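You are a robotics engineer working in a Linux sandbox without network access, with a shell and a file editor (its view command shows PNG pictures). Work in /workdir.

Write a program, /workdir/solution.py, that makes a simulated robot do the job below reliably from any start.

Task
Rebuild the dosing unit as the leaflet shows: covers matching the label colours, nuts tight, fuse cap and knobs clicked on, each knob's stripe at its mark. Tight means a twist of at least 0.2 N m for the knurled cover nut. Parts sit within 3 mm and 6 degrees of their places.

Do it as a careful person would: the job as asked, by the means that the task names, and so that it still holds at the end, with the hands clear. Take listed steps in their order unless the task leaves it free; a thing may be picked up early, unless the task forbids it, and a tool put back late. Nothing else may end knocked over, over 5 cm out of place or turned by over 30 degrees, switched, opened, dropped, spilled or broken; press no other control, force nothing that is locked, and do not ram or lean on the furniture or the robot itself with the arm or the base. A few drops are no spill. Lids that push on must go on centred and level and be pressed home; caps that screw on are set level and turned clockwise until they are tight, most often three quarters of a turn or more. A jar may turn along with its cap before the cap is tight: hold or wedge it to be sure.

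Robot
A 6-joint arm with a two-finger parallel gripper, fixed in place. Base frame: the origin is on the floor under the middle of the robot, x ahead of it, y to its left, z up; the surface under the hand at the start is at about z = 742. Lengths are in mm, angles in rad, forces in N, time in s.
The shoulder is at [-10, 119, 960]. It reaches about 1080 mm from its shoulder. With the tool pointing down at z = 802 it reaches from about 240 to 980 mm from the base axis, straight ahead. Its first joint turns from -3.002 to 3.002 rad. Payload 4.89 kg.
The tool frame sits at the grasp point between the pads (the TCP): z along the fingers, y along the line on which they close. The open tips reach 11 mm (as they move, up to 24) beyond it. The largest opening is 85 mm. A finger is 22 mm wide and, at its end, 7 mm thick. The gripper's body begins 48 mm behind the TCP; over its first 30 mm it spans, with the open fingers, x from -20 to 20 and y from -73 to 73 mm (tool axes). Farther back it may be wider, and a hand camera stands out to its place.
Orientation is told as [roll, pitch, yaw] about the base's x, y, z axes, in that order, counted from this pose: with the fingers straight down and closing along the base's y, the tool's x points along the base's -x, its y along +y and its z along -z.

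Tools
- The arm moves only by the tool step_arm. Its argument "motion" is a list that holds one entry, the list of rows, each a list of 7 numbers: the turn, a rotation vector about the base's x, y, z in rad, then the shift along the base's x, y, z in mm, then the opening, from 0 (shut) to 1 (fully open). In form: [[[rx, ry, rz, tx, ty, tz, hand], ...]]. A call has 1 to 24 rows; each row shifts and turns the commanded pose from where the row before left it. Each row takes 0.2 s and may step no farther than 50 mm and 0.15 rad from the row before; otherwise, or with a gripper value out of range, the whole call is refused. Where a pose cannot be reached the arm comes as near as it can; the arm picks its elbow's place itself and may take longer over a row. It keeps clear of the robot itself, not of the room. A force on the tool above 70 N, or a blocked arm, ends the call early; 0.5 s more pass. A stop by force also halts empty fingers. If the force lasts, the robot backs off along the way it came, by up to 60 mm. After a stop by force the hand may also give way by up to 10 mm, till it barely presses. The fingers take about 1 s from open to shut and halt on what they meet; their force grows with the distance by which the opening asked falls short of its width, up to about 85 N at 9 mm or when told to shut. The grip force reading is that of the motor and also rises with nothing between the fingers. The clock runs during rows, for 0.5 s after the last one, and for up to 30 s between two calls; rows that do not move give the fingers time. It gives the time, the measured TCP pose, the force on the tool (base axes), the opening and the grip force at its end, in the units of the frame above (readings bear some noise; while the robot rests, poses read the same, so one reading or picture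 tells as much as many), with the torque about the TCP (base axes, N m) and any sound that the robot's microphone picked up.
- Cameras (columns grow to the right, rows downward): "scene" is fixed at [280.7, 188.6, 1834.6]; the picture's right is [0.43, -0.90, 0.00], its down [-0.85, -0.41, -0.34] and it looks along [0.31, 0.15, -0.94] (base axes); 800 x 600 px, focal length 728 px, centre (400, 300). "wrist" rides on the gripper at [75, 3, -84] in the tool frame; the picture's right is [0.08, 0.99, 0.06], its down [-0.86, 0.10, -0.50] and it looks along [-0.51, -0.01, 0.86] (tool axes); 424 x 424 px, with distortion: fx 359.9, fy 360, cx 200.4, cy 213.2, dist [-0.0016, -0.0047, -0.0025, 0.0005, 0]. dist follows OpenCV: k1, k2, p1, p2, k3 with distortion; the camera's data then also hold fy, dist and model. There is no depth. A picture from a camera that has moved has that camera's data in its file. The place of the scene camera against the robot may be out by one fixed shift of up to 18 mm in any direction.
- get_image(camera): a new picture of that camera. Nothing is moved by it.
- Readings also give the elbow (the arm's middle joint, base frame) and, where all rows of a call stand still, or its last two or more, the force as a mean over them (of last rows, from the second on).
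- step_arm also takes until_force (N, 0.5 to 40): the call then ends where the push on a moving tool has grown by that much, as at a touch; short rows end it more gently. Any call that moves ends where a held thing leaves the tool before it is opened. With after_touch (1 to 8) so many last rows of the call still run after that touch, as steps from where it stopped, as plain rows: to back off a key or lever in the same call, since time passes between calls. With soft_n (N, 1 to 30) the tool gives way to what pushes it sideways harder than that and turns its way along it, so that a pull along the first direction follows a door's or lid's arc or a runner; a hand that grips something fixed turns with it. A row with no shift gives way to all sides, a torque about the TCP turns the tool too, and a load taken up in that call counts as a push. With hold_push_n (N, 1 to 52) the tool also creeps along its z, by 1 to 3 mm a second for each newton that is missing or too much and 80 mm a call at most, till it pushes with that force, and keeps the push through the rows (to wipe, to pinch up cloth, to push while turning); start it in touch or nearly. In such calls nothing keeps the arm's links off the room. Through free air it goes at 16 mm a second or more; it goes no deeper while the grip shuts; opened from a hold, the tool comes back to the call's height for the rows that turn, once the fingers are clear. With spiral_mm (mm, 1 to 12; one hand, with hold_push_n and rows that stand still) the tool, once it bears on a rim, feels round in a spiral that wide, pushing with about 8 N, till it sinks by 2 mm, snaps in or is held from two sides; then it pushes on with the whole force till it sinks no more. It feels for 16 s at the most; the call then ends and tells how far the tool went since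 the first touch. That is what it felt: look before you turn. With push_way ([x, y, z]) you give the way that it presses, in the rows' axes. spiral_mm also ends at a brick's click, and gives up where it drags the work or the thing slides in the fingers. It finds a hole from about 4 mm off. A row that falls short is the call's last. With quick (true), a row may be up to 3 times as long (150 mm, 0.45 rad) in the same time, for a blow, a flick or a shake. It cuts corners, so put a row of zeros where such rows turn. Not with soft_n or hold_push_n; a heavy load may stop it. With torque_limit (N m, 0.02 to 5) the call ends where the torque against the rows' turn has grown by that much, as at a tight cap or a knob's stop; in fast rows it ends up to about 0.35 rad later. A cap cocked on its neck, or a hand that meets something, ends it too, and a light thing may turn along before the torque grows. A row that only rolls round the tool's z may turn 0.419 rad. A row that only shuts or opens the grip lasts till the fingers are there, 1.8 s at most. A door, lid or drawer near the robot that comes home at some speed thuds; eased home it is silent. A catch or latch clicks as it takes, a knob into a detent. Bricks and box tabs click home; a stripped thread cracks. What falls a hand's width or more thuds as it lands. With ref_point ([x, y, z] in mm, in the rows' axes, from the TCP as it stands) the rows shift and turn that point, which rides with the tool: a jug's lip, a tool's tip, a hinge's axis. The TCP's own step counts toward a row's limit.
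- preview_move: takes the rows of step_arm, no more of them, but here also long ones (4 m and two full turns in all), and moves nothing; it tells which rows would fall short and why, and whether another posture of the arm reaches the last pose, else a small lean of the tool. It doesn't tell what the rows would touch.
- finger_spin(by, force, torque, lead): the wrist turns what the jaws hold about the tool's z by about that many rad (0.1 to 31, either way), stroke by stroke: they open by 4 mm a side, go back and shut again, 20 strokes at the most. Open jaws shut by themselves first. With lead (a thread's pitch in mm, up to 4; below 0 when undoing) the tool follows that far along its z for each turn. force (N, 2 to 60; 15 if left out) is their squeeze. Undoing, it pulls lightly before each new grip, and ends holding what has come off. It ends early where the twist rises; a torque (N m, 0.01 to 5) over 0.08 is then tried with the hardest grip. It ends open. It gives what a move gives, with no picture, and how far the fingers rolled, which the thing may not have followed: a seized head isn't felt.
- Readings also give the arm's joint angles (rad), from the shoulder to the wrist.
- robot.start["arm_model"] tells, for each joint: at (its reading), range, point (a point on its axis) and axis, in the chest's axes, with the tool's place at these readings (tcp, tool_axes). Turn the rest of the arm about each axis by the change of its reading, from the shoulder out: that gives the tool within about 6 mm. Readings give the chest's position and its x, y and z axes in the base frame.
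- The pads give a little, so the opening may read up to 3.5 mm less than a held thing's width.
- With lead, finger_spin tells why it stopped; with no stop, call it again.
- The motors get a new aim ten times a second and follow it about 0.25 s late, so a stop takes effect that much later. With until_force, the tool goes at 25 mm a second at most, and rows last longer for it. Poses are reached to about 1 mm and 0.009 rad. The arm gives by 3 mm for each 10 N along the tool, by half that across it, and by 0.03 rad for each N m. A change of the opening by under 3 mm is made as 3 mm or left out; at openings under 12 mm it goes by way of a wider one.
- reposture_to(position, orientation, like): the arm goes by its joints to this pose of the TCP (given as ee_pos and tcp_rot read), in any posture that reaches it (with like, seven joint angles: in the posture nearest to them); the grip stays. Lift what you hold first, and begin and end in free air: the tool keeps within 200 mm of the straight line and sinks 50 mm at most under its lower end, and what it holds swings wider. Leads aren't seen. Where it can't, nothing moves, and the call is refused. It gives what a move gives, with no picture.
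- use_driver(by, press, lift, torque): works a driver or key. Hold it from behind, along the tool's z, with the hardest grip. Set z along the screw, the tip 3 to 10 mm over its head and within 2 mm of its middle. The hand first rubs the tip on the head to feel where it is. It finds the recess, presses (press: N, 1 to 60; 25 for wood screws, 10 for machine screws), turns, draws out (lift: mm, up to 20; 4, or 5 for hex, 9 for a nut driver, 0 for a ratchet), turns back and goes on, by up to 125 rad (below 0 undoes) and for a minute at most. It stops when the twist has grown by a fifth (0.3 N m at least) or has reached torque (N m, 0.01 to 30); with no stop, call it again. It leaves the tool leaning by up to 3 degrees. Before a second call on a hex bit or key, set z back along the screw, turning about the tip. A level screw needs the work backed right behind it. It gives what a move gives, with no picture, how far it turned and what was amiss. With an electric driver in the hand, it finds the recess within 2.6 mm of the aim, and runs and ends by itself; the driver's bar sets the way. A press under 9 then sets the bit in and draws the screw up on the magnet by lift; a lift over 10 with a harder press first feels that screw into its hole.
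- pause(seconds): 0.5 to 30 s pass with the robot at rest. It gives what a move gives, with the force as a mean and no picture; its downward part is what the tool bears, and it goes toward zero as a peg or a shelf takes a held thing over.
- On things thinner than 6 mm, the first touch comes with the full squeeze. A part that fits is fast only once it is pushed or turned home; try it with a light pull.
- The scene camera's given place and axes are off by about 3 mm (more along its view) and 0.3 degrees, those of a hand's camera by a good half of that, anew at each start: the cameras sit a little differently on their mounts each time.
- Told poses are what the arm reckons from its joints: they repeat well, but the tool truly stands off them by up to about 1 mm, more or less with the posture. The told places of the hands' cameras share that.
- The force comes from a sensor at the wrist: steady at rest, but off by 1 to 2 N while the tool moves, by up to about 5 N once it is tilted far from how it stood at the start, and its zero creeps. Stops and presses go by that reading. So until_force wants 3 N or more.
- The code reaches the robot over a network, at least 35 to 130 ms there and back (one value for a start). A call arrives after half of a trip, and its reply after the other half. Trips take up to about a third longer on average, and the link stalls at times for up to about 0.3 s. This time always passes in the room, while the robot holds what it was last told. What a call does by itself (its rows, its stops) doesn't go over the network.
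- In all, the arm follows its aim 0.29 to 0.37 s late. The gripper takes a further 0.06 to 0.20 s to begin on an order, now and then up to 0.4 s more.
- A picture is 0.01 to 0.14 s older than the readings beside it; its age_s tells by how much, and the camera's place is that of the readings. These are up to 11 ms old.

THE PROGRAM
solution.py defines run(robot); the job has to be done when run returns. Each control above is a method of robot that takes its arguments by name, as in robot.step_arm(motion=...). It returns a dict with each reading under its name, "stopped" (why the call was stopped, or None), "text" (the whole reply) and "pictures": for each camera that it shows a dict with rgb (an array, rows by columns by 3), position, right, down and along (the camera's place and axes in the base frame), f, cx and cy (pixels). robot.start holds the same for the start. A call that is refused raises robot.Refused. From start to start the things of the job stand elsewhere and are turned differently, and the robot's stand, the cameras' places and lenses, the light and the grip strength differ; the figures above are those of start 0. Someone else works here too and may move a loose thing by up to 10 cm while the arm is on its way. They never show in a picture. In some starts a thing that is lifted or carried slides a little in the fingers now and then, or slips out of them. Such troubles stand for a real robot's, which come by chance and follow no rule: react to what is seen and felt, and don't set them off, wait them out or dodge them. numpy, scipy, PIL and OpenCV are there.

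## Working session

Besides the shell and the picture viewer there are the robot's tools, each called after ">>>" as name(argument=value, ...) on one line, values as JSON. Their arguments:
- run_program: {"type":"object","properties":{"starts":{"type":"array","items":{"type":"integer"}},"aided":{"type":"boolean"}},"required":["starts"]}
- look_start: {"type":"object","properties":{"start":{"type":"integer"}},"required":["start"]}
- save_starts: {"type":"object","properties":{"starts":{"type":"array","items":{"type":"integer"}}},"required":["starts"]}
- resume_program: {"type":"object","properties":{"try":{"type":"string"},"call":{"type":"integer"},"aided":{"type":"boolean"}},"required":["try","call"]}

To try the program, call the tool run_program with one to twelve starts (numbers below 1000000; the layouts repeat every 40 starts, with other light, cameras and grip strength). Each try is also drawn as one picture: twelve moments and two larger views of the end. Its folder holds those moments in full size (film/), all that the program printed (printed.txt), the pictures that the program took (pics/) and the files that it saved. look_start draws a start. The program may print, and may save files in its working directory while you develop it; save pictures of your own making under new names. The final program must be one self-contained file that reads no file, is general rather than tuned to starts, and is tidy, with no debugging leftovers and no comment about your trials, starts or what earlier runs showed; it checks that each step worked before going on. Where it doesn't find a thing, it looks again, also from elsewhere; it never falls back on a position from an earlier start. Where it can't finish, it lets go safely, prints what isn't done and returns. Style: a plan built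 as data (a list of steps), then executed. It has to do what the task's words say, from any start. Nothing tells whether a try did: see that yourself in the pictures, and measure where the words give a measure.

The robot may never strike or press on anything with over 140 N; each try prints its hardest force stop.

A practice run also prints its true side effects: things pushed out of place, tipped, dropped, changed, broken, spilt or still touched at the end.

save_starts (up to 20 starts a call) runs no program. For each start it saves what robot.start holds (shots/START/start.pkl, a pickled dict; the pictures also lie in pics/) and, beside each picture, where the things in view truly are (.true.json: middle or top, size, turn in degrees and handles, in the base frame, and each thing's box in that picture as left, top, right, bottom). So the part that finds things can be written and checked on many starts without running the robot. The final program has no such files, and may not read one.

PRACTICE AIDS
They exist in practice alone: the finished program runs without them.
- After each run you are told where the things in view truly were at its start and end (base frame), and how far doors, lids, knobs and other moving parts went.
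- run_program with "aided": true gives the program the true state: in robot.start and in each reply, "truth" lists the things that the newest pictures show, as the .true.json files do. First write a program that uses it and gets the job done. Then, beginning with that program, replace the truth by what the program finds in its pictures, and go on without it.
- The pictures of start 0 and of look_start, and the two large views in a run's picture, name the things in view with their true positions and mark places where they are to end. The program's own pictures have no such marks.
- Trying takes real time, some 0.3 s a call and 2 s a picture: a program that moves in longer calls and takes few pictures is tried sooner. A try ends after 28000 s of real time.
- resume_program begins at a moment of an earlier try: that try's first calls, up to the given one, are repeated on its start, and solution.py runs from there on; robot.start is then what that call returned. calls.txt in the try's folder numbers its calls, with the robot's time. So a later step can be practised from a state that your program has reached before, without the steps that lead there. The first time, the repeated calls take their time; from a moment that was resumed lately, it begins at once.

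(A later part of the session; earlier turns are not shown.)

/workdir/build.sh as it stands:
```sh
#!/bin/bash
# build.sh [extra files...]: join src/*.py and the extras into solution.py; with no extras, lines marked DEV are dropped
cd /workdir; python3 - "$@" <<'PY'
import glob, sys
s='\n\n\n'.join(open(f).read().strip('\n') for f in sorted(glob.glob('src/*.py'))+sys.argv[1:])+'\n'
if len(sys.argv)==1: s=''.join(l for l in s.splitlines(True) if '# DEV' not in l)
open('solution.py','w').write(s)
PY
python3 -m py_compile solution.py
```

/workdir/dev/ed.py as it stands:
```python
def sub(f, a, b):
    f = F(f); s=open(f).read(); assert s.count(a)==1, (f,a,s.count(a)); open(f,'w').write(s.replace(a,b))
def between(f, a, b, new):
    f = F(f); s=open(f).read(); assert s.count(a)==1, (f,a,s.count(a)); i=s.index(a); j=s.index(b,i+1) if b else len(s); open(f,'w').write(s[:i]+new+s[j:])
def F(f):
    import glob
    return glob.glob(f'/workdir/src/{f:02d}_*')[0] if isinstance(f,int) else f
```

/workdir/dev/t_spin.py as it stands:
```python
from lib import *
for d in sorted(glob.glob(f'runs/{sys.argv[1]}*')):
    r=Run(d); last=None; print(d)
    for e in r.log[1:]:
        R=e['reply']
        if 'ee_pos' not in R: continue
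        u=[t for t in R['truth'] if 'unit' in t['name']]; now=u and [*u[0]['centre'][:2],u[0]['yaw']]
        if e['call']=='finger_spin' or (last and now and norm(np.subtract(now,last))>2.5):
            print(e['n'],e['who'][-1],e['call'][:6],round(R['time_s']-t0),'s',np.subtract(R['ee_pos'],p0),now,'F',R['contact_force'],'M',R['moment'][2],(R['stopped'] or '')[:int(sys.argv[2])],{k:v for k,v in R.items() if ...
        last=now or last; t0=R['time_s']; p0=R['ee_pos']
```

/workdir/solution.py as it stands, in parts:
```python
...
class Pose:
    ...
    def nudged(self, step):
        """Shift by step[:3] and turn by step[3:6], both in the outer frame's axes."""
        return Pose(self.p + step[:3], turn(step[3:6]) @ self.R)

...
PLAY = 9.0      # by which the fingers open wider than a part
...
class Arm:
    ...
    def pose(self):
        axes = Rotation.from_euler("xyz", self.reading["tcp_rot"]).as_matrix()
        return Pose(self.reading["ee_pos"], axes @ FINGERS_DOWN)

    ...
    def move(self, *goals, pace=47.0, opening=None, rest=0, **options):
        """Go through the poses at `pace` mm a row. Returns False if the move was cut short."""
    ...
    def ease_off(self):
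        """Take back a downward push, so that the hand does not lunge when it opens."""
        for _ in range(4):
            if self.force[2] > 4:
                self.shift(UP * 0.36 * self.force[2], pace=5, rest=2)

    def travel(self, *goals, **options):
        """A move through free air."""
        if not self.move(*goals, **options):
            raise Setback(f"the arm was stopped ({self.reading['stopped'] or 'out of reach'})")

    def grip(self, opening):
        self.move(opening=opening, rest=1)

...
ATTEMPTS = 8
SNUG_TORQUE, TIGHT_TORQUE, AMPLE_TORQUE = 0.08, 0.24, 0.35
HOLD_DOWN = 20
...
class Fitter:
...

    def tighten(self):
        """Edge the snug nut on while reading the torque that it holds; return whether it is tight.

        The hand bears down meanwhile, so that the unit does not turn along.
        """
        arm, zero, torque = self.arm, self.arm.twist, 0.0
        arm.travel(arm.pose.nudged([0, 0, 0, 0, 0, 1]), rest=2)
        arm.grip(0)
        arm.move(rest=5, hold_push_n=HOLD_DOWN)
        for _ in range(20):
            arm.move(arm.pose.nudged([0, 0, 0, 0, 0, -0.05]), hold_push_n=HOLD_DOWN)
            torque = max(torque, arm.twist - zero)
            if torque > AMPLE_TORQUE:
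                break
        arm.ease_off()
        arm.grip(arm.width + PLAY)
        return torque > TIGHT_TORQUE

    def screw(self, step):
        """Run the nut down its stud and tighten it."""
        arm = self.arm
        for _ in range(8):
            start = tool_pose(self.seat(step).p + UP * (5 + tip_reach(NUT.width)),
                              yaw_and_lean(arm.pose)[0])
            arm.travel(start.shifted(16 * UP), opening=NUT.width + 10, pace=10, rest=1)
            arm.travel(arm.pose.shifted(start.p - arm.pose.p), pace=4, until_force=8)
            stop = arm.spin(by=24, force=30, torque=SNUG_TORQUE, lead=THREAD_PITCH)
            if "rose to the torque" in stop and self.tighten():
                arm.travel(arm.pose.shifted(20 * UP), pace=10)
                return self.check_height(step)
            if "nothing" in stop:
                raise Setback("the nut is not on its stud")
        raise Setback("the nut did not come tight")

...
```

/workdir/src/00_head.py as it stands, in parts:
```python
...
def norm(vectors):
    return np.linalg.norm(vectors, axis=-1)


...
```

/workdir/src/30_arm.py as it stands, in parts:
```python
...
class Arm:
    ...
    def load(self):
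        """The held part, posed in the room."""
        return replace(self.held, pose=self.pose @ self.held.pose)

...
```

>>> run_program(starts=[2021,2009,2061,2023,2024,2025], aided=true)

```text
start 2021: the program ran to its end; ended at 2187 s after 627 calls; force stops 0; side effects: none; picture: runs/033_start2021/film.png
truly, at the start (base frame, mm): white dosing unit middle [569.0, 370.0, 796.0], turned -1.0 degrees; cream squeeze tube middle [716.0, 551.0, 765.0], turned 143.0 degrees; orange roller hub middle [607.0, 548.0, 767.0], turned 3.0 degrees; red pump cover middle [600.0, 623.0, 765.0], turned -82.0 degrees; cream squeeze tube middle [739.0, 666.0, 765.0], turned -8.0 degrees; orange roller hub middle [578.0, 750.0, 767.0], turned 152.0 degrees; blue pump cover middle [756.0, 72.0, 765.0], turned 82.0 degrees; cream squeeze tube middle [652.0, 89.0, 765.0], turned 54.0 degrees; orange roller hub middle [754.0, -29.0, 767.0], turned 8.0 degrees; yellow pump cover middle [658.0, 727.0, 765.0], turned 150.0 degrees; ceramic fuse middle [552.0, -38.0, 773.0], turned 162.0 degrees; knurled cover nut middle [580.0, 695.0, 761.0], turned -24.0 degrees; knurled cover nut middle [528.0, 639.0, 761.0], turned 75.0 degrees; black speed knob middle [667.0, -6.0, 762.0], turned 82.0 degrees; knurled cover nut middle [532.0, 595.0, 761.0], turned -114.0 degrees; knurled cover nut middle [557.0, 110.0, 761.0], turned 6.0 degrees
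truly, at the end (base frame, mm): white dosing unit middle [572.0, 373.0, 796.0], turned -2.0 degrees; cream squeeze tube middle [478.0, 396.0, 821.0], turned -2.0 degrees; red pump cover middle [477.0, 407.0, 836.0], turned -2.0 degrees; cream squeeze tube middle [669.0, 391.0, 821.0], turned -2.0 degrees; blue pump cover middle [573.0, 404.0, 836.0], turned 178.0 degrees; cream squeeze tube middle [573.0, 393.0, 821.0], turned -2.0 degrees; yellow pump cover middle [669.0, 402.0, 836.0], turned 178.0 degrees; knurled cover nut middle [630.0, 426.0, 837.0], turned 135.0 degrees; knurled cover nut middle [612.0, 381.0, 837.0], turned -50.0 degrees; black speed knob middle [666.0, 314.0, 818.0], turned -1.0 degrees; knurled cover nut middle [534.0, 429.0, 837.0], turned 69.0 degrees; knurled cover nut middle [438.0, 431.0, 837.0], turned -180.0 degrees; black speed knob middle [571.0, 317.0, 818.0], turned 0.0 degrees; knurled cover nut middle [516.0, 383.0, 837.0], turned 118.0 degrees; knurled cover nut middle [708.0, 378.0, 837.0], turned 39.0 degrees; black speed knob middle [475.0, 320.0, 818.0], turned -1.0 degrees

start 2009: the program ran to its end; ended at 2407 s after 610 calls; force stops 0; side effects: none; picture: runs/033_start2009/film.png
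truly, at the start (base frame, mm): white dosing unit middle [525.0, 322.0, 796.0], turned 159.0 degrees; cream squeeze tube middle [623.0, 716.0, 765.0], turned 67.0 degrees; orange roller hub middle [551.0, 558.0, 767.0], turned -8.0 degrees; red pump cover middle [677.0, 566.0, 765.0], turned -108.0 degrees; cream squeeze tube middle [710.0, 82.0, 764.0], turned 13.0 degrees; orange roller hub middle [541.0, 763.0, 767.0], turned -105.0 degrees; blue pump cover middle [711.0, 655.0, 765.0], turned -120.0 degrees; cream squeeze tube middle [626.0, 66.0, 764.0], turned -98.0 degrees; orange roller hub middle [704.0, -26.0, 767.0], turned 175.0 degrees; yellow pump cover middle [582.0, 635.0, 765.0], turned -161.0 degrees; ceramic fuse middle [487.0, -67.0, 772.0], turned 166.0 degrees; knurled cover nut middle [528.0, 695.0, 760.0], turned 160.0 degrees; knurled cover nut middle [482.0, 651.0, 760.0], turned -33.0 degrees; black speed knob middle [622.0, 3.0, 762.0], turned -175.0 degrees; knurled cover nut middle [482.0, 615.0, 760.0], turned -177.0 degrees; knurled cover nut middle [474.0, 101.0, 760.0], turned -23.0 degrees
truly, at the end (base frame, mm): white dosing unit middle [518.0, 317.0, 796.0], turned 157.0 degrees; cream squeeze tube middle [421.0, 335.0, 821.0], turned 157.0 degrees; red pump cover middle [595.0, 250.0, 837.0], turned 157.0 degrees; cream squeeze tube middle [510.0, 298.0, 821.0], turned 157.0 degrees; blue pump cover middle [506.0, 288.0, 837.0], turned 157.0 degrees; cream squeeze tube middle [600.0, 261.0, 821.0], turned 158.0 degrees; yellow pump cover middle [416.0, 325.0, 837.0], turned 157.0 degrees; knurled cover nut middle [477.0, 324.0, 838.0], turned 159.0 degrees; knurled cover nut middle [388.0, 362.0, 838.0], turned -34.0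 degrees; black speed knob middle [540.0, 369.0, 818.0], turned 156.0 degrees; knurled cover nut middle [444.0, 288.0, 838.0], turned -27.0 degrees; knurled cover nut middle [566.0, 287.0, 838.0], turned -131.0 degrees; black speed knob middle [450.0, 407.0, 818.0], turned 158.0 degrees; knurled cover nut middle [533.0, 250.0, 838.0], turned 77.0 degrees; knurled cover nut middle [623.0, 213.0, 838.0], turned 121.0 degrees; black speed knob middle [629.0, 332.0, 818.0], turned 157.0 degrees

start 2061: the program ran to its end; ended at 2224 s after 649 calls; force stops 0; side effects: none; picture: runs/033_start2061/film.png
truly, at the start (base frame, mm): white dosing unit middle [568.0, 370.0, 796.0], turned -1.0 degrees; cream squeeze tube middle [716.0, 552.0, 765.0], turned 143.0 degrees; orange roller hub middle [607.0, 548.0, 767.0], turned 3.0 degrees; red pump cover middle [600.0, 623.0, 765.0], turned -82.0 degrees; cream squeeze tube middle [738.0, 667.0, 765.0], turned -8.0 degrees; orange roller hub middle [578.0, 750.0, 767.0], turned 152.0 degrees; blue pump cover middle [756.0, 72.0, 765.0], turned 82.0 degrees; cream squeeze tube middle [652.0, 89.0, 765.0], turned 54.0 degrees; orange roller hub middle [754.0, -29.0, 767.0], turned 8.0 degrees; yellow pump cover middle [658.0, 727.0, 765.0], turned 150.0 degrees; ceramic fuse middle [552.0, -38.0, 773.0], turned 162.0 degrees; knurled cover nut middle [579.0, 695.0, 761.0], turned -24.0 degrees; knurled cover nut middle [528.0, 639.0, 761.0], turned 75.0 degrees; black speed knob middle [667.0, -5.0, 762.0], turned 82.0 degrees; knurled cover nut middle [532.0, 595.0, 761.0], turned -114.0 degrees; knurled cover nut middle [557.0, 110.0, 761.0], turned 6.0 degrees
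truly, at the end (base frame, mm): white dosing unit middle [566.0, 370.0, 796.0], turned -1.0 degrees; cream squeeze tube middle [471.0, 391.0, 821.0], turned -1.0 degrees; red pump cover middle [471.0, 403.0, 836.0], turned 179.0 degrees; cream squeeze tube middle [662.0, 389.0, 821.0], turned -1.0 degrees; blue pump cover middle [567.0, 402.0, 836.0], turned 179.0 degrees; cream squeeze tube middle [567.0, 390.0, 821.0], turned -1.0 degrees; yellow pump cover middle [662.0, 400.0, 836.0], turned 179.0 degrees; knurled cover nut middle [623.0, 423.0, 837.0], turned 133.0 degrees; knurled cover nut middle [527.0, 425.0, 837.0], turned -114.0 degrees; black speed knob middle [660.0, 312.0, 818.0], turned 0.0 degrees; knurled cover nut middle [605.0, 378.0, 837.0], turned -76.0 degrees; knurled cover nut middle [431.0, 426.0, 837.0], turned 165.0 degrees; black speed knob middle [565.0, 314.0, 818.0], turned 1.0 degrees; knurled cover nut middle [510.0, 379.0, 837.0], turned 118.0 degrees; knurled cover nut middle [701.0, 376.0, 837.0], turned 7.0 degrees; black speed knob middle [469.0, 315.0, 818.0], turned 0.0 degrees

start 2023: the program ran to its end; ended at 2181 s after 572 calls; force stops 0; side effects: none; picture: runs/033_start2023/film.png
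truly, at the start (base frame, mm): white dosing unit middle [647.0, 47.0, 782.0], turned 4.0 degrees; cream squeeze tube middle [876.0, 275.0, 753.0], turned -63.0 degrees; orange roller hub middle [752.0, 230.0, 755.0], turned -172.0 degrees; red pump cover middle [739.0, -233.0, 753.0], turned 155.0 degrees; cream squeeze tube middle [790.0, 402.0, 753.0], turned 0.0 degrees; orange roller hub middle [695.0, 438.0, 755.0], turned -104.0 degrees; blue pump cover middle [761.0, 304.0, 753.0], turned 84.0 degrees; cream squeeze tube middle [646.0, -224.0, 753.0], turned -118.0 degrees; orange roller hub middle [725.0, -304.0, 755.0], turned -118.0 degrees; yellow pump cover middle [877.0, 386.0, 753.0], turned -52.0 degrees; ceramic fuse middle [536.0, -342.0, 760.0], turned -98.0 degrees; knurled cover nut middle [682.0, 378.0, 749.0], turned 83.0 degrees; knurled cover nut middle [682.0, 345.0, 749.0], turned -24.0 degrees; black speed knob middle [611.0, -284.0, 750.0], turned -142.0 degrees; knurled cover nut middle [679.0, 248.0, 749.0], turned 59.0 degrees; knurled cover nut middle [459.0, -161.0, 745.0], turned -70.0 degrees
truly, at the end (base frame, mm): white dosing unit middle [646.0, 48.0, 782.0], turned 4.0 degrees; cream squeeze tube middle [646.0, 67.0, 805.0], turned 4.0 degrees; red pump cover middle [554.0, 72.0, 820.0], turned -176.0 degrees; cream squeeze tube middle [555.0, 62.0, 805.0], turned 3.0 degrees; blue pump cover middle [644.0, 78.0, 820.0], turned 3.0 degrees; cream squeeze tube middle [735.0, 73.0, 805.0], turned 3.0 degrees; yellow pump cover middle [735.0, 84.0, 820.0], turned 3.0 degrees; knurled cover nut middle [696.0, 103.0, 821.0], turned 145.0 degrees; knurled cover nut middle [683.0, 59.0, 821.0], turned 72.0 degrees; black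 speed knob middle [650.0, -4.0, 803.0], turned 5.0 degrees; knurled cover nut middle [593.0, 54.0, 821.0], turned -7.0 degrees; knurled cover nut middle [773.0, 65.0, 821.0], turned 11.0 degrees; black speed knob middle [740.0, 1.0, 803.0], turned 3.0 degrees; knurled cover nut middle [606.0, 98.0, 821.0], turned 149.0 degrees; knurled cover nut middle [515.0, 92.0, 821.0], turned 148.0 degrees; black speed knob middle [559.0, -10.0, 803.0], turned 4.0 degrees

start 2024: the program ran to its end; ended at 2258 s after 609 calls; force stops 0; side effects: none; picture: runs/033_start2024/film.png
truly, at the start (base frame, mm): white dosing unit middle [500.0, 353.0, 776.0], turned -92.0 degrees; cream squeeze tube middle [620.0, 690.0, 748.0], turned 89.0 degrees; orange roller hub middle [528.0, 600.0, 750.0], turned -166.0 degrees; red pump cover middle [725.0, 155.0, 747.0], turned -160.0 degrees; cream squeeze tube middle [503.0, 695.0, 748.0], turned -107.0 degrees; orange roller hub middle [340.0, 742.0, 750.0], turned 42.0 degrees; blue pump cover middle [447.0, 781.0, 748.0], turned 17.0 degrees; cream squeeze tube middle [638.0, 125.0, 747.0], turned -162.0 degrees; orange roller hub middle [753.0, 93.0, 749.0], turned -56.0 degrees; yellow pump cover middle [567.0, 804.0, 748.0], turned -37.0 degrees; ceramic fuse middle [496.0, -3.0, 751.0], turned -100.0 degrees; knurled cover nut middle [417.0, 677.0, 744.0], turned 90.0 degrees; knurled cover nut middle [437.0, 641.0, 744.0], turned 48.0 degrees; black speed knob middle [684.0, 76.0, 745.0], turned 38.0 degrees; knurled cover nut middle [446.0, 573.0, 744.0], turned 73.0 degrees; knurled cover nut middle [511.0, 75.0, 743.0], turned 175.0 degrees
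truly, at the end (base frame, mm): white dosing unit middle [499.0, 353.0, 776.0], turned -92.0 degrees; cream squeeze tube middle [518.0, 353.0, 800.0], turned -92.0 degrees; red pump cover middle [533.0, 442.0, 815.0], turned -92.0 degrees; cream squeeze tube middle [522.0, 442.0, 800.0], turned -92.0 degrees; blue pump cover middle [529.0, 351.0, 815.0], turned -92.0 degrees; cream squeeze tube middle [516.0, 262.0, 800.0], turned -92.0 degrees; yellow pump cover middle [527.0, 262.0, 815.0], turned -92.0 degrees; knurled cover nut middle [504.0, 225.0, 816.0], turned -131.0 degrees; knurled cover nut middle [549.0, 298.0, 816.0], turned 103.0 degrees; black speed knob middle [444.0, 264.0, 798.0], turned -91.0 degrees; knurled cover nut middle [507.0, 315.0, 816.0], turned -23.0 degrees; knurled cover nut middle [555.0, 478.0, 816.0], turned -147.0 degrees; black speed knob middle [447.0, 354.0, 798.0], turned -92.0 degrees; knurled cover nut middle [510.0, 405.0, 816.0], turned -94.0 degrees; knurled cover nut middle [552.0, 388.0, 816.0], turned -166.0 degrees; black speed knob middle [450.0, 445.0, 798.0], turned -93.0 degrees

start 2025: the program ran to its end; ended at 2354 s after 627 calls; force stops 0; side effects: none; picture: runs/033_start2025/film.png
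truly, at the start (base frame, mm): white dosing unit middle [774.0, 59.0, 791.0], turned -104.0 degrees; cream squeeze tube middle [878.0, 430.0, 760.0], turned -75.0 degrees; orange roller hub middle [851.0, 254.0, 762.0], turned 93.0 degrees; red pump cover middle [833.0, 331.0, 760.0], turned -3.0 degrees; cream squeeze tube middle [958.0, 368.0, 760.0], turned -174.0 degrees; orange roller hub middle [797.0, 439.0, 762.0], turned 100.0 degrees; blue pump cover middle [872.0, -218.0, 760.0], turned -94.0 degrees; cream squeeze tube middle [776.0, -200.0, 760.0], turned -62.0 degrees; orange roller hub middle [827.0, -307.0, 762.0], turned 170.0 degrees; yellow pump cover middle [943.0, 267.0, 760.0], turned 80.0 degrees; ceramic fuse middle [627.0, -278.0, 768.0], turned 69.0 degrees; knurled cover nut middle [773.0, 404.0, 756.0], turned -135.0 degrees; knurled cover nut middle [765.0, 325.0, 756.0], turned 67.0 degrees; black speed knob middle [782.0, -281.0, 757.0], turned 39.0 degrees; knurled cover nut middle [741.0, 297.0, 756.0], turned 37.0 degrees; knurled cover nut middle [677.0, -128.0, 756.0], turned -3.0 degrees
truly, at the end (base frame, mm): white dosing unit middle [774.0, 59.0, 791.0], turned -104.0 degrees; cream squeeze tube middle [816.0, 147.0, 815.0], turned -104.0 degrees; red pump cover middle [827.0, 144.0, 831.0], turned -104.0 degrees; cream squeeze tube middle [794.0, 54.0, 815.0], turned -104.0 degrees; blue pump cover middle [805.0, 52.0, 831.0], turned -104.0 degrees; cream squeeze tube middle [771.0, -38.0, 815.0], turned -103.0 degrees; yellow pump cover middle [782.0, -41.0, 831.0], turned 76.0 degrees; knurled cover nut middle [836.0, 85.0, 832.0], turned -47.0 degrees; knurled cover nut middle [796.0, 111.0, 832.0], turned 154.0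 degrees; black speed knob middle [720.0, 72.0, 813.0], turned -104.0 degrees; knurled cover nut middle [858.0, 177.0, 832.0], turned 7.0 degrees; knurled cover nut middle [813.0, -8.0, 832.0], turned 161.0 degrees; black speed knob middle [697.0, -20.0, 813.0], turned -103.0 degrees; knurled cover nut middle [750.0, -73.0, 832.0], turned 142.0 degrees; knurled cover nut middle [773.0, 19.0, 832.0], turned -122.0 degrees; black speed knob middle [742.0, 165.0, 813.0], turned -104.0 degrees
```

```bash
cd /workdir && ./build.sh && for d in runs/033*; do echo $d; grep -E "TWISTS|SETBACK|FAILED|ALL DONE|LOST" $d/printed.txt | cut -c1-200; done
```

```text
runs/033_start2009
TWISTS [-0.19, 0.17, -0.12, 0.22, -0.06, 0.31, 0.31, 0.56] eased -0.36 
TWISTS [0.15, 0.0, 0.06, 0.07, 0.33, 0.0, 0.11, 0.34, 0.23, 0.56] eased 0.21 
TWISTS [0.14, 0.18, -0.03, -0.1, 0.33, -0.07, 0.27, 0.45] eased 0.46 
TWISTS [-0.07, 0.12, 0.17, 0.26, 0.34, 0.24, 0.45] eased -0.01 
TWISTS [-0.17, 0.24, 0.02, -0.19, 0.43] eased -0.28 
TWISTS [-0.13, 0.27, 0.17, 0.31, 0.41] eased 0.01 
ALL DONE
runs/033_start2021
SETBACK the fingers missed the tube 
TWISTS [0.04, 0.13, 0.23, 0.32, 0.24, 0.23, 0.13, 0.32, 0.37] eased 0.19 
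TWISTS [0.11, 0.2, 0.2, 0.25, 0.29, 0.4] eased 0.25 
TWISTS [-0.14, 0.28, 0.21, 0.13, 0.37] eased 0.01 
TWISTS [0.01, 0.17, 0.21, 0.21, 0.3, 0.35] eased 0.14 
TWISTS [0.02, 0.22, 0.27, 0.24, 0.1, 0.21, 0.32, 0.39] eased 0.22 
TWISTS [0.02, 0.15, 0.19, 0.27, 0.33, 0.37] eased 0.18 
ALL DONE
runs/033_start2023
SETBACK the hub is no longer where it was 
TWISTS [0.1, 0.29, 0.28, 0.3, 0.31, 0.51] eased 0.35 
TWISTS [-0.05, 0.15, 0.19, 0.13, 0.26, 0.25, 0.35, 0.4] eased 0.1 
TWISTS [0.08, 0.18, 0.25, 0.31, 0.31, 0.39] eased 0.08 
TWISTS [0.06, 0.14, 0.18, 0.18, 0.2, 0.23, 0.31, 0.34, 0.38] eased 0.28 
TWISTS [0.04, 0.16, 0.2, 0.24, 0.32, 0.32, 0.35] eased 0.12 
TWISTS [-0.04, 0.14, 0.2, 0.22, 0.28, 0.3, 0.35, 0.41] eased 0.02 
ALL DONE
runs/033_start2024
TWISTS [-0.07, -0.02, -0.11, -0.04, 0.24, 0.33, 0.35, 0.44] eased 0.07 
TWISTS [-0.09, 0.02, -0.07, -0.09, 0.16, 0.21, 0.21, 0.22, 0.26, 0.33, 0.44] eased 0.31 
TWISTS [-0.09, 0.06, -0.08, -0.06, 0.18, 0.2, 0.25, 0.33, 0.34, 0.37] eased 0.17 
TWISTS [-0.04, 0.1, 0.08, 0.01, -0.07, -0.03, 0.13, 0.17, 0.2, 0.25, 0.3, 0.26, 0.37] eased -0.1 
TWISTS [-0.03, 0.07, -0.03, -0.12, 0.08, 0.23, 0.25, 0.28, 0.4] eased 0.27 
TWISTS [-0.07, 0.22, 0.16, 0.33, 0.34, 0.31, 0.45] eased -0.02 
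ALL DONE
runs/033_start2025
TWISTS [0.02, 0.19, 0.26, 0.35, 0.39] eased 0.16 
TWISTS [0.04, 0.12, 0.19, 0.22, 0.33, 0.35] eased 0.05 
TWISTS [-0.12, 0.05, -0.09, -0.07, 0.17, 0.34, 0.36] eased 0.18 
TWISTS [-0.05, 0.09, 0.09, 0.15, 0.16, 0.08, -0.11, -0.09, 0.12, 0.21, 0.26, 0.29, 0.29, 0.41] eased 0.06 
TWISTS [0.02, 0.25, 0.28, 0.35, 0.36] eased 0.0 
TWISTS [-0.08, 0.43] eased -0.01 
ALL DONE
runs/033_start2061
TWISTS [0.08, 0.15, 0.11, 0.15, 0.34, 0.39] eased 0.25 
TWISTS [0.14, 0.18, 0.15, 0.23, 0.29, 0.3, 0.46] eased 0.22 
TWISTS [-0.09, 0.15, 0.16, 0.22, 0.28, 0.31, 0.45] eased 0.12 
TWISTS [-0.04, 0.24, 0.27, 0.3, 0.43] eased 0.2 
TWISTS [0.06, 0.14, 0.23, 0.25, 0.33, 0.28, 0.33, 0.37] eased -0.12 
TWISTS [0.11, 0.19, 0.22, 0.19, 0.34, 0.28, 0.4] eased 0.14 
ALL DONE
```

```bash
cd /workdir && cat > dev/t_tight.py <<'E'
import pickle, numpy as np, glob, sys
for f in sorted(glob.glob(f'runs/{sys.argv[1]}*/log.pkl')):
    L=pickle.load(open(f,'rb'))['log']; line=''; print(f)
    for e in L[1:]:
        r=e['reply']
        if 'tighten' in e['who'] or (line and 'ease_off' in e['who']):
            n=[t for t in r['truth'] if 'nut' in t['name'] and np.linalg.norm(np.subtract(t['centre'][:2],r['ee_pos'][:2]))<8]; u=[t for t in r['truth'] if 'unit' in t['name']]
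            if not line: y0=np.degrees(r['tcp_rot'][2]); n0=n[0]['yaw']-u[0]['yaw'] if n else None; z0=r['ee_pos'][2]
            w=lambda a:(a+180)%360-180
            line+=f" {w(y0-np.degrees(r['tcp_rot'][2])):.0f}/"+(f"{w(n0-n[0]['yaw']+u[0]['yaw']):.0f}" if n and n0 is not None else '?')+f":{r['moment'][2]}"; z=r['ee_pos'][2]
        elif line: print(line, 'dz',round(z-z0,1)); line=''
E
python3 dev/t_tight.py 033_start2009; python3 dev/t_tight.py 033_start2024;  cd dev && cd .. && PYTHONPATH=dev python3 dev/t_spin.py 033_start2009 12 | cut -c1-150
```

```text
runs/033_start2009/log.pkl
 0/?:0.05 0/?:0.17 0/?:-0.13 3/?:0.23 6/?:-0.06 8/?:0.28 11/?:0.0 14/?:0.37 17/?:0.37 19/?:0.62 20/?:-0.3 20/?:0.03 dz -1.1
 0/0:0.04 0/0:0.19 0/-1:0.18 3/1:0.03 6/4:0.09 8/6:0.1 11/8:0.36 14/10:0.03 17/12:0.14 19/15:0.37 22/17:0.26 25/20:0.59 25/20:0.56 26/20:0.24 26/20:0.06 dz -1.1
 0/?:0.02 0/?:0.13 0/?:0.18 3/?:0.22 6/?:0.01 8/?:-0.06 11/?:0.37 14/?:-0.03 16/?:0.31 19/?:0.49 20/?:0.06 20/?:0.5 20/?:0.04 dz -1.1
 0/0:0.03 0/0:0.02 0/0:-0.01 3/3:0.18 6/6:0.23 8/9:0.32 11/11:0.4 14/14:0.3 17/17:0.51 17/18:0.05 17/18:0.04 dz -0.7
 0/0:0.06 0/0:0.07 0/0:-0.11 2/2:0.3 5/5:0.08 8/7:-0.13 11/9:0.49 12/9:-0.22 12/9:0.04 dz -0.7
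 0/0:0.06 0/0:-0.1 0/0:-0.07 2/1:0.33 5/3:0.23 8/5:0.37 11/8:0.47 11/8:0.07 11/8:0.06 dz -0.8
runs/033_start2024/log.pkl
 0/0:0.0 0/0:-0.02 0/-1:-0.05 3/-1:0.0 6/-1:-0.09 8/-1:-0.02 11/0:0.26 13/2:0.35 16/4:0.37 19/7:0.46 20/7:0.2 20/8:0.09 20/8:0.02 dz -1.3
 0/?:0.01 0/?:-0.06 0/?:-0.07 3/?:0.04 6/?:-0.05 9/?:-0.07 11/?:0.18 14/?:0.23 17/?:0.23 19/?:0.24 22/?:0.28 25/?:0.35 28/?:0.46 28/?:0.24 28/?:0.33 28/?:0.01 dz -0.8
 0/?:0.01 0/?:-0.12 0/?:-0.09 3/?:0.06 6/?:-0.08 9/?:-0.06 11/?:0.18 14/?:0.2 17/?:0.25 19/?:0.33 22/?:0.34 25/?:0.37 25/?:0.17 25/?:0.01 dz -0.9
 0/0:0.02 0/0:-0.03 0/0:-0.02 3/3:0.12 5/5:0.1 9/5:0.03 12/5:-0.05 14/5:-0.01 17/6:0.15 20/8:0.19 22/10:0.22 25/13:0.27 28/16:0.32 31/18:0.28 34/21:0.39 34/21:0.25 34/21:-0.08 34/21:0.02 dz -0.8
 0/0:0.03 0/0:-0.04 0/0:-0.02 3/0:0.08 6/0:-0.02 9/0:-0.11 11/0:0.09 14/2:0.24 17/4:0.26 19/6:0.29 22/9:0.41 22/9:0.28 22/9:0.02 dz -1.0
 0/0:0.0 -0/0:0.05 -0/0:-0.06 2/2:0.23 5/5:0.17 8/8:0.34 11/11:0.35 14/13:0.32 16/16:0.46 17/16:-0.01 17/16:0.0 dz -0.2Traceback (most recent call last):
  File "/workdir/dev/t_spin.py", line 1, in <module>
    from lib import *
  File "/workdir/dev/lib.py", line 2, in <module>
    for f in sorted(glob.glob('/workdir/src/*.py')): exec(compile(open(f).read(), f, 'exec'))
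                                                     ~~~~^^^^^^^^^^^^^^^^^^^^^^^^^^^^^^^^^^^^
  File "/workdir/src/00_head.py", line 12, in <module>
    import cv2
ModuleNotFoundError: No module named 'cv2'
```

```bash
cd /workdir && python3 dev/t_spin.py 033_start2009 12 | cut -c1-130; cd dev && python3 - <<'E'
from ed import *
between(50,'    def tighten(self):','    def screw(self, step):','''    def tighten(self):
        """Edge the snug nut on until it has twice been read to hold an ample torque.

        The hand bears down meanwhile, so that the unit does not turn along. Returns whether
        the nut is tight.
        """
        arm, zero, highest = self.arm, self.arm.twist, [0.0, 0.0]
        arm.travel(arm.pose.nudged([0, 0, 0, 0, 0, 1]), rest=2)
        arm.grip(0)
        arm.move(rest=5, hold_push_n=HOLD_DOWN)
        seen = [round(arm.twist - zero, 2)]  # DEV
        for _ in range(20):
            arm.move(arm.pose.nudged([0, 0, 0, 0, 0, -0.05]), hold_push_n=HOLD_DOWN)
            highest = sorted([*highest, arm.twist - zero])[1:]
            seen.append(round(arm.twist - zero, 2))  # DEV
            if min(highest) > AMPLE_TORQUE:
                break
        arm.ease_off()
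        print("TWISTS", seen, "eased", round(arm.twist - zero, 2), arm.sounds)  # DEV
        arm.grip(arm.width + PLAY)
        print(f"The nut holds {min(highest):.2f} N m.")
        return min(highest) > TIGHT_TORQUE

''')
sub(50,'0.08, 0.24, 0.35','0.08, 0.24, 0.32')
E
cd .. && ./build.sh && awk 'length>100' solution.py | wc -l && diff old/solution_026.py solution.py
```

```text
runs/033_start2009
278 screw finger 69 s [-1.5 -1.2 -1.1] [525.0, 321.0, 158.0] F [-0.1, 0.0, -0.4] M 0.02  {'fingers rolled': 17.802}
281 screw finger 66 s [-1.3 -0.9 -2.1] [525.0, 321.0, 158.0] F [0.1, -0.6, -0.4] M 0.02  {'fingers rolled': 15.708}
284 screw finger 63 s [-0.7 -0.5 -0.2] [525.0, 321.0, 158.0] F [-0.2, -0.1, -0.2] M 0.06 the twist at {'fingers rolled': 11.554}
317 screw finger 69 s [-0.4 -0.2 -3.1] [525.0, 320.0, 158.0] F [-0.1, -0.2, -0.3] M 0.04  {'fingers rolled': 17.628}
320 screw finger 68 s [-0.9  0.  -2.3] [525.0, 320.0, 158.0] F [-0.3, -0.6, 0.1] M 0.02  {'fingers rolled': 15.708}
323 screw finger 63 s [-2.2 -1.5 -0.9] [523.0, 319.0, 157.0] F [0.0, 0.2, -0.1] M 0.03 the twist at {'fingers rolled': 11.554}
359 screw finger 69 s [-0.1  0.7 -1.7] [523.0, 319.0, 157.0] F [-0.1, -0.1, -0.1] M 0.05  {'fingers rolled': 17.977}
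362 screw finger 66 s [ 0.2  0.5 -1.6] [523.0, 319.0, 157.0] F [-0.5, -0.7, -0.2] M 0.06  {'fingers rolled': 15.708}
365 screw finger 63 s [-0.1 -0.1 -1.1] [523.0, 319.0, 157.0] F [-0.2, -0.1, -0.7] M 0.04 the twist at {'fingers rolled': 11.118}
399 screw finger 70 s [-1.  -0.4 -1. ] [522.0, 318.0, 157.0] F [-0.3, -0.5, -0.7] M 0.05  {'fingers rolled': 19.199}
402 screw finger 67 s [-0.7  0.2 -1.7] [522.0, 318.0, 157.0] F [-0.3, -0.5, -0.4] M 0.06  {'fingers rolled': 15.708}
405 screw finger 62 s [-1.5  0.  -0.9] [521.0, 318.0, 157.0] F [-1.0, -0.3, -0.4] M 0.06 the twist at {'fingers rolled': 10.21}
437 screw finger 68 s [ 0.5  0.4 -2. ] [520.0, 318.0, 157.0] F [-0.6, -0.2, -0.3] M 0.07  {'fingers rolled': 17.802}
440 screw finger 67 s [-0.7  0.2 -1.7] [520.0, 318.0, 157.0] F [-0.9, -0.1, -0.3] M 0.07  {'fingers rolled': 15.708}
443 screw finger 61 s [-0.7 -1.  -0.4] [519.0, 317.0, 157.0] F [-1.0, 0.0, -1.0] M 0.06 the twist at {'fingers rolled': 11.572}
473 screw finger 68 s [-0.8 -0.6 -1.3] [519.0, 317.0, 157.0] F [-1.0, -0.3, -0.7] M 0.06  {'fingers rolled': 19.024}
476 screw finger 66 s [-0.8 -0.5 -0.5] [519.0, 317.0, 157.0] F [-0.6, 0.3, -0.5] M 0.05  {'fingers rolled': 15.708}
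479 screw finger 62 s [-1.6 -0.1 -0.2] [518.0, 317.0, 157.0] F [-1.0, 0.0, -0.5] M 0.06 the twist at {'fingers rolled': 10.297}
0
833a834,838
>     def twist(self):
>         """The torque against a clockwise turn of the hand about the vertical."""
>         return self.reading["moment"][2]
> 
>     @property
1321c1326,1327
< NUT_TORQUE = 0.3
---
> SNUG_TORQUE, TIGHT_TORQUE, AMPLE_TORQUE = 0.08, 0.24, 0.32
> HOLD_DOWN = 20
1666a1673,1692
>     def tighten(self):
>         """Edge the snug nut on until it has twice been read to hold an ample torque.
> 
>         The hand bears down meanwhile, so that the unit does not turn along. Returns whether
>         the nut is tight.
>         """
>         arm, zero, highest = self.arm, self.arm.twist, [0.0, 0.0]
>         arm.travel(arm.pose.nudged([0, 0, 0, 0, 0, 1]), rest=2)
>         arm.grip(0)
>         arm.move(rest=5, hold_push_n=HOLD_DOWN)
>         for _ in range(20):
>             arm.move(arm.pose.nudged([0, 0, 0, 0, 0, -0.05]), hold_push_n=HOLD_DOWN)
>             highest = sorted([*highest, arm.twist - zero])[1:]
>             if min(highest) > AMPLE_TORQUE:
>                 break
>         arm.ease_off()
>         arm.grip(arm.width + PLAY)
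>         print(f"The nut holds {min(highest):.2f} N m.")
>         return min(highest) > TIGHT_TORQUE
> 
1670c1696
<         for _ in range(5):
---
>         for _ in range(8):
1675,1676c1701,1702
<             stop = arm.spin(by=24, force=30, torque=NUT_TORQUE, lead=THREAD_PITCH)
<             if "rose to the torque" in stop:
---
>             stop = arm.spin(by=24, force=30, torque=SNUG_TORQUE, lead=THREAD_PITCH)
>             if "rose to the torque" in stop and self.tighten():
```

```bash
cd /workdir && cp solution.py old/solution_034.py
```

```text
(no output)
```

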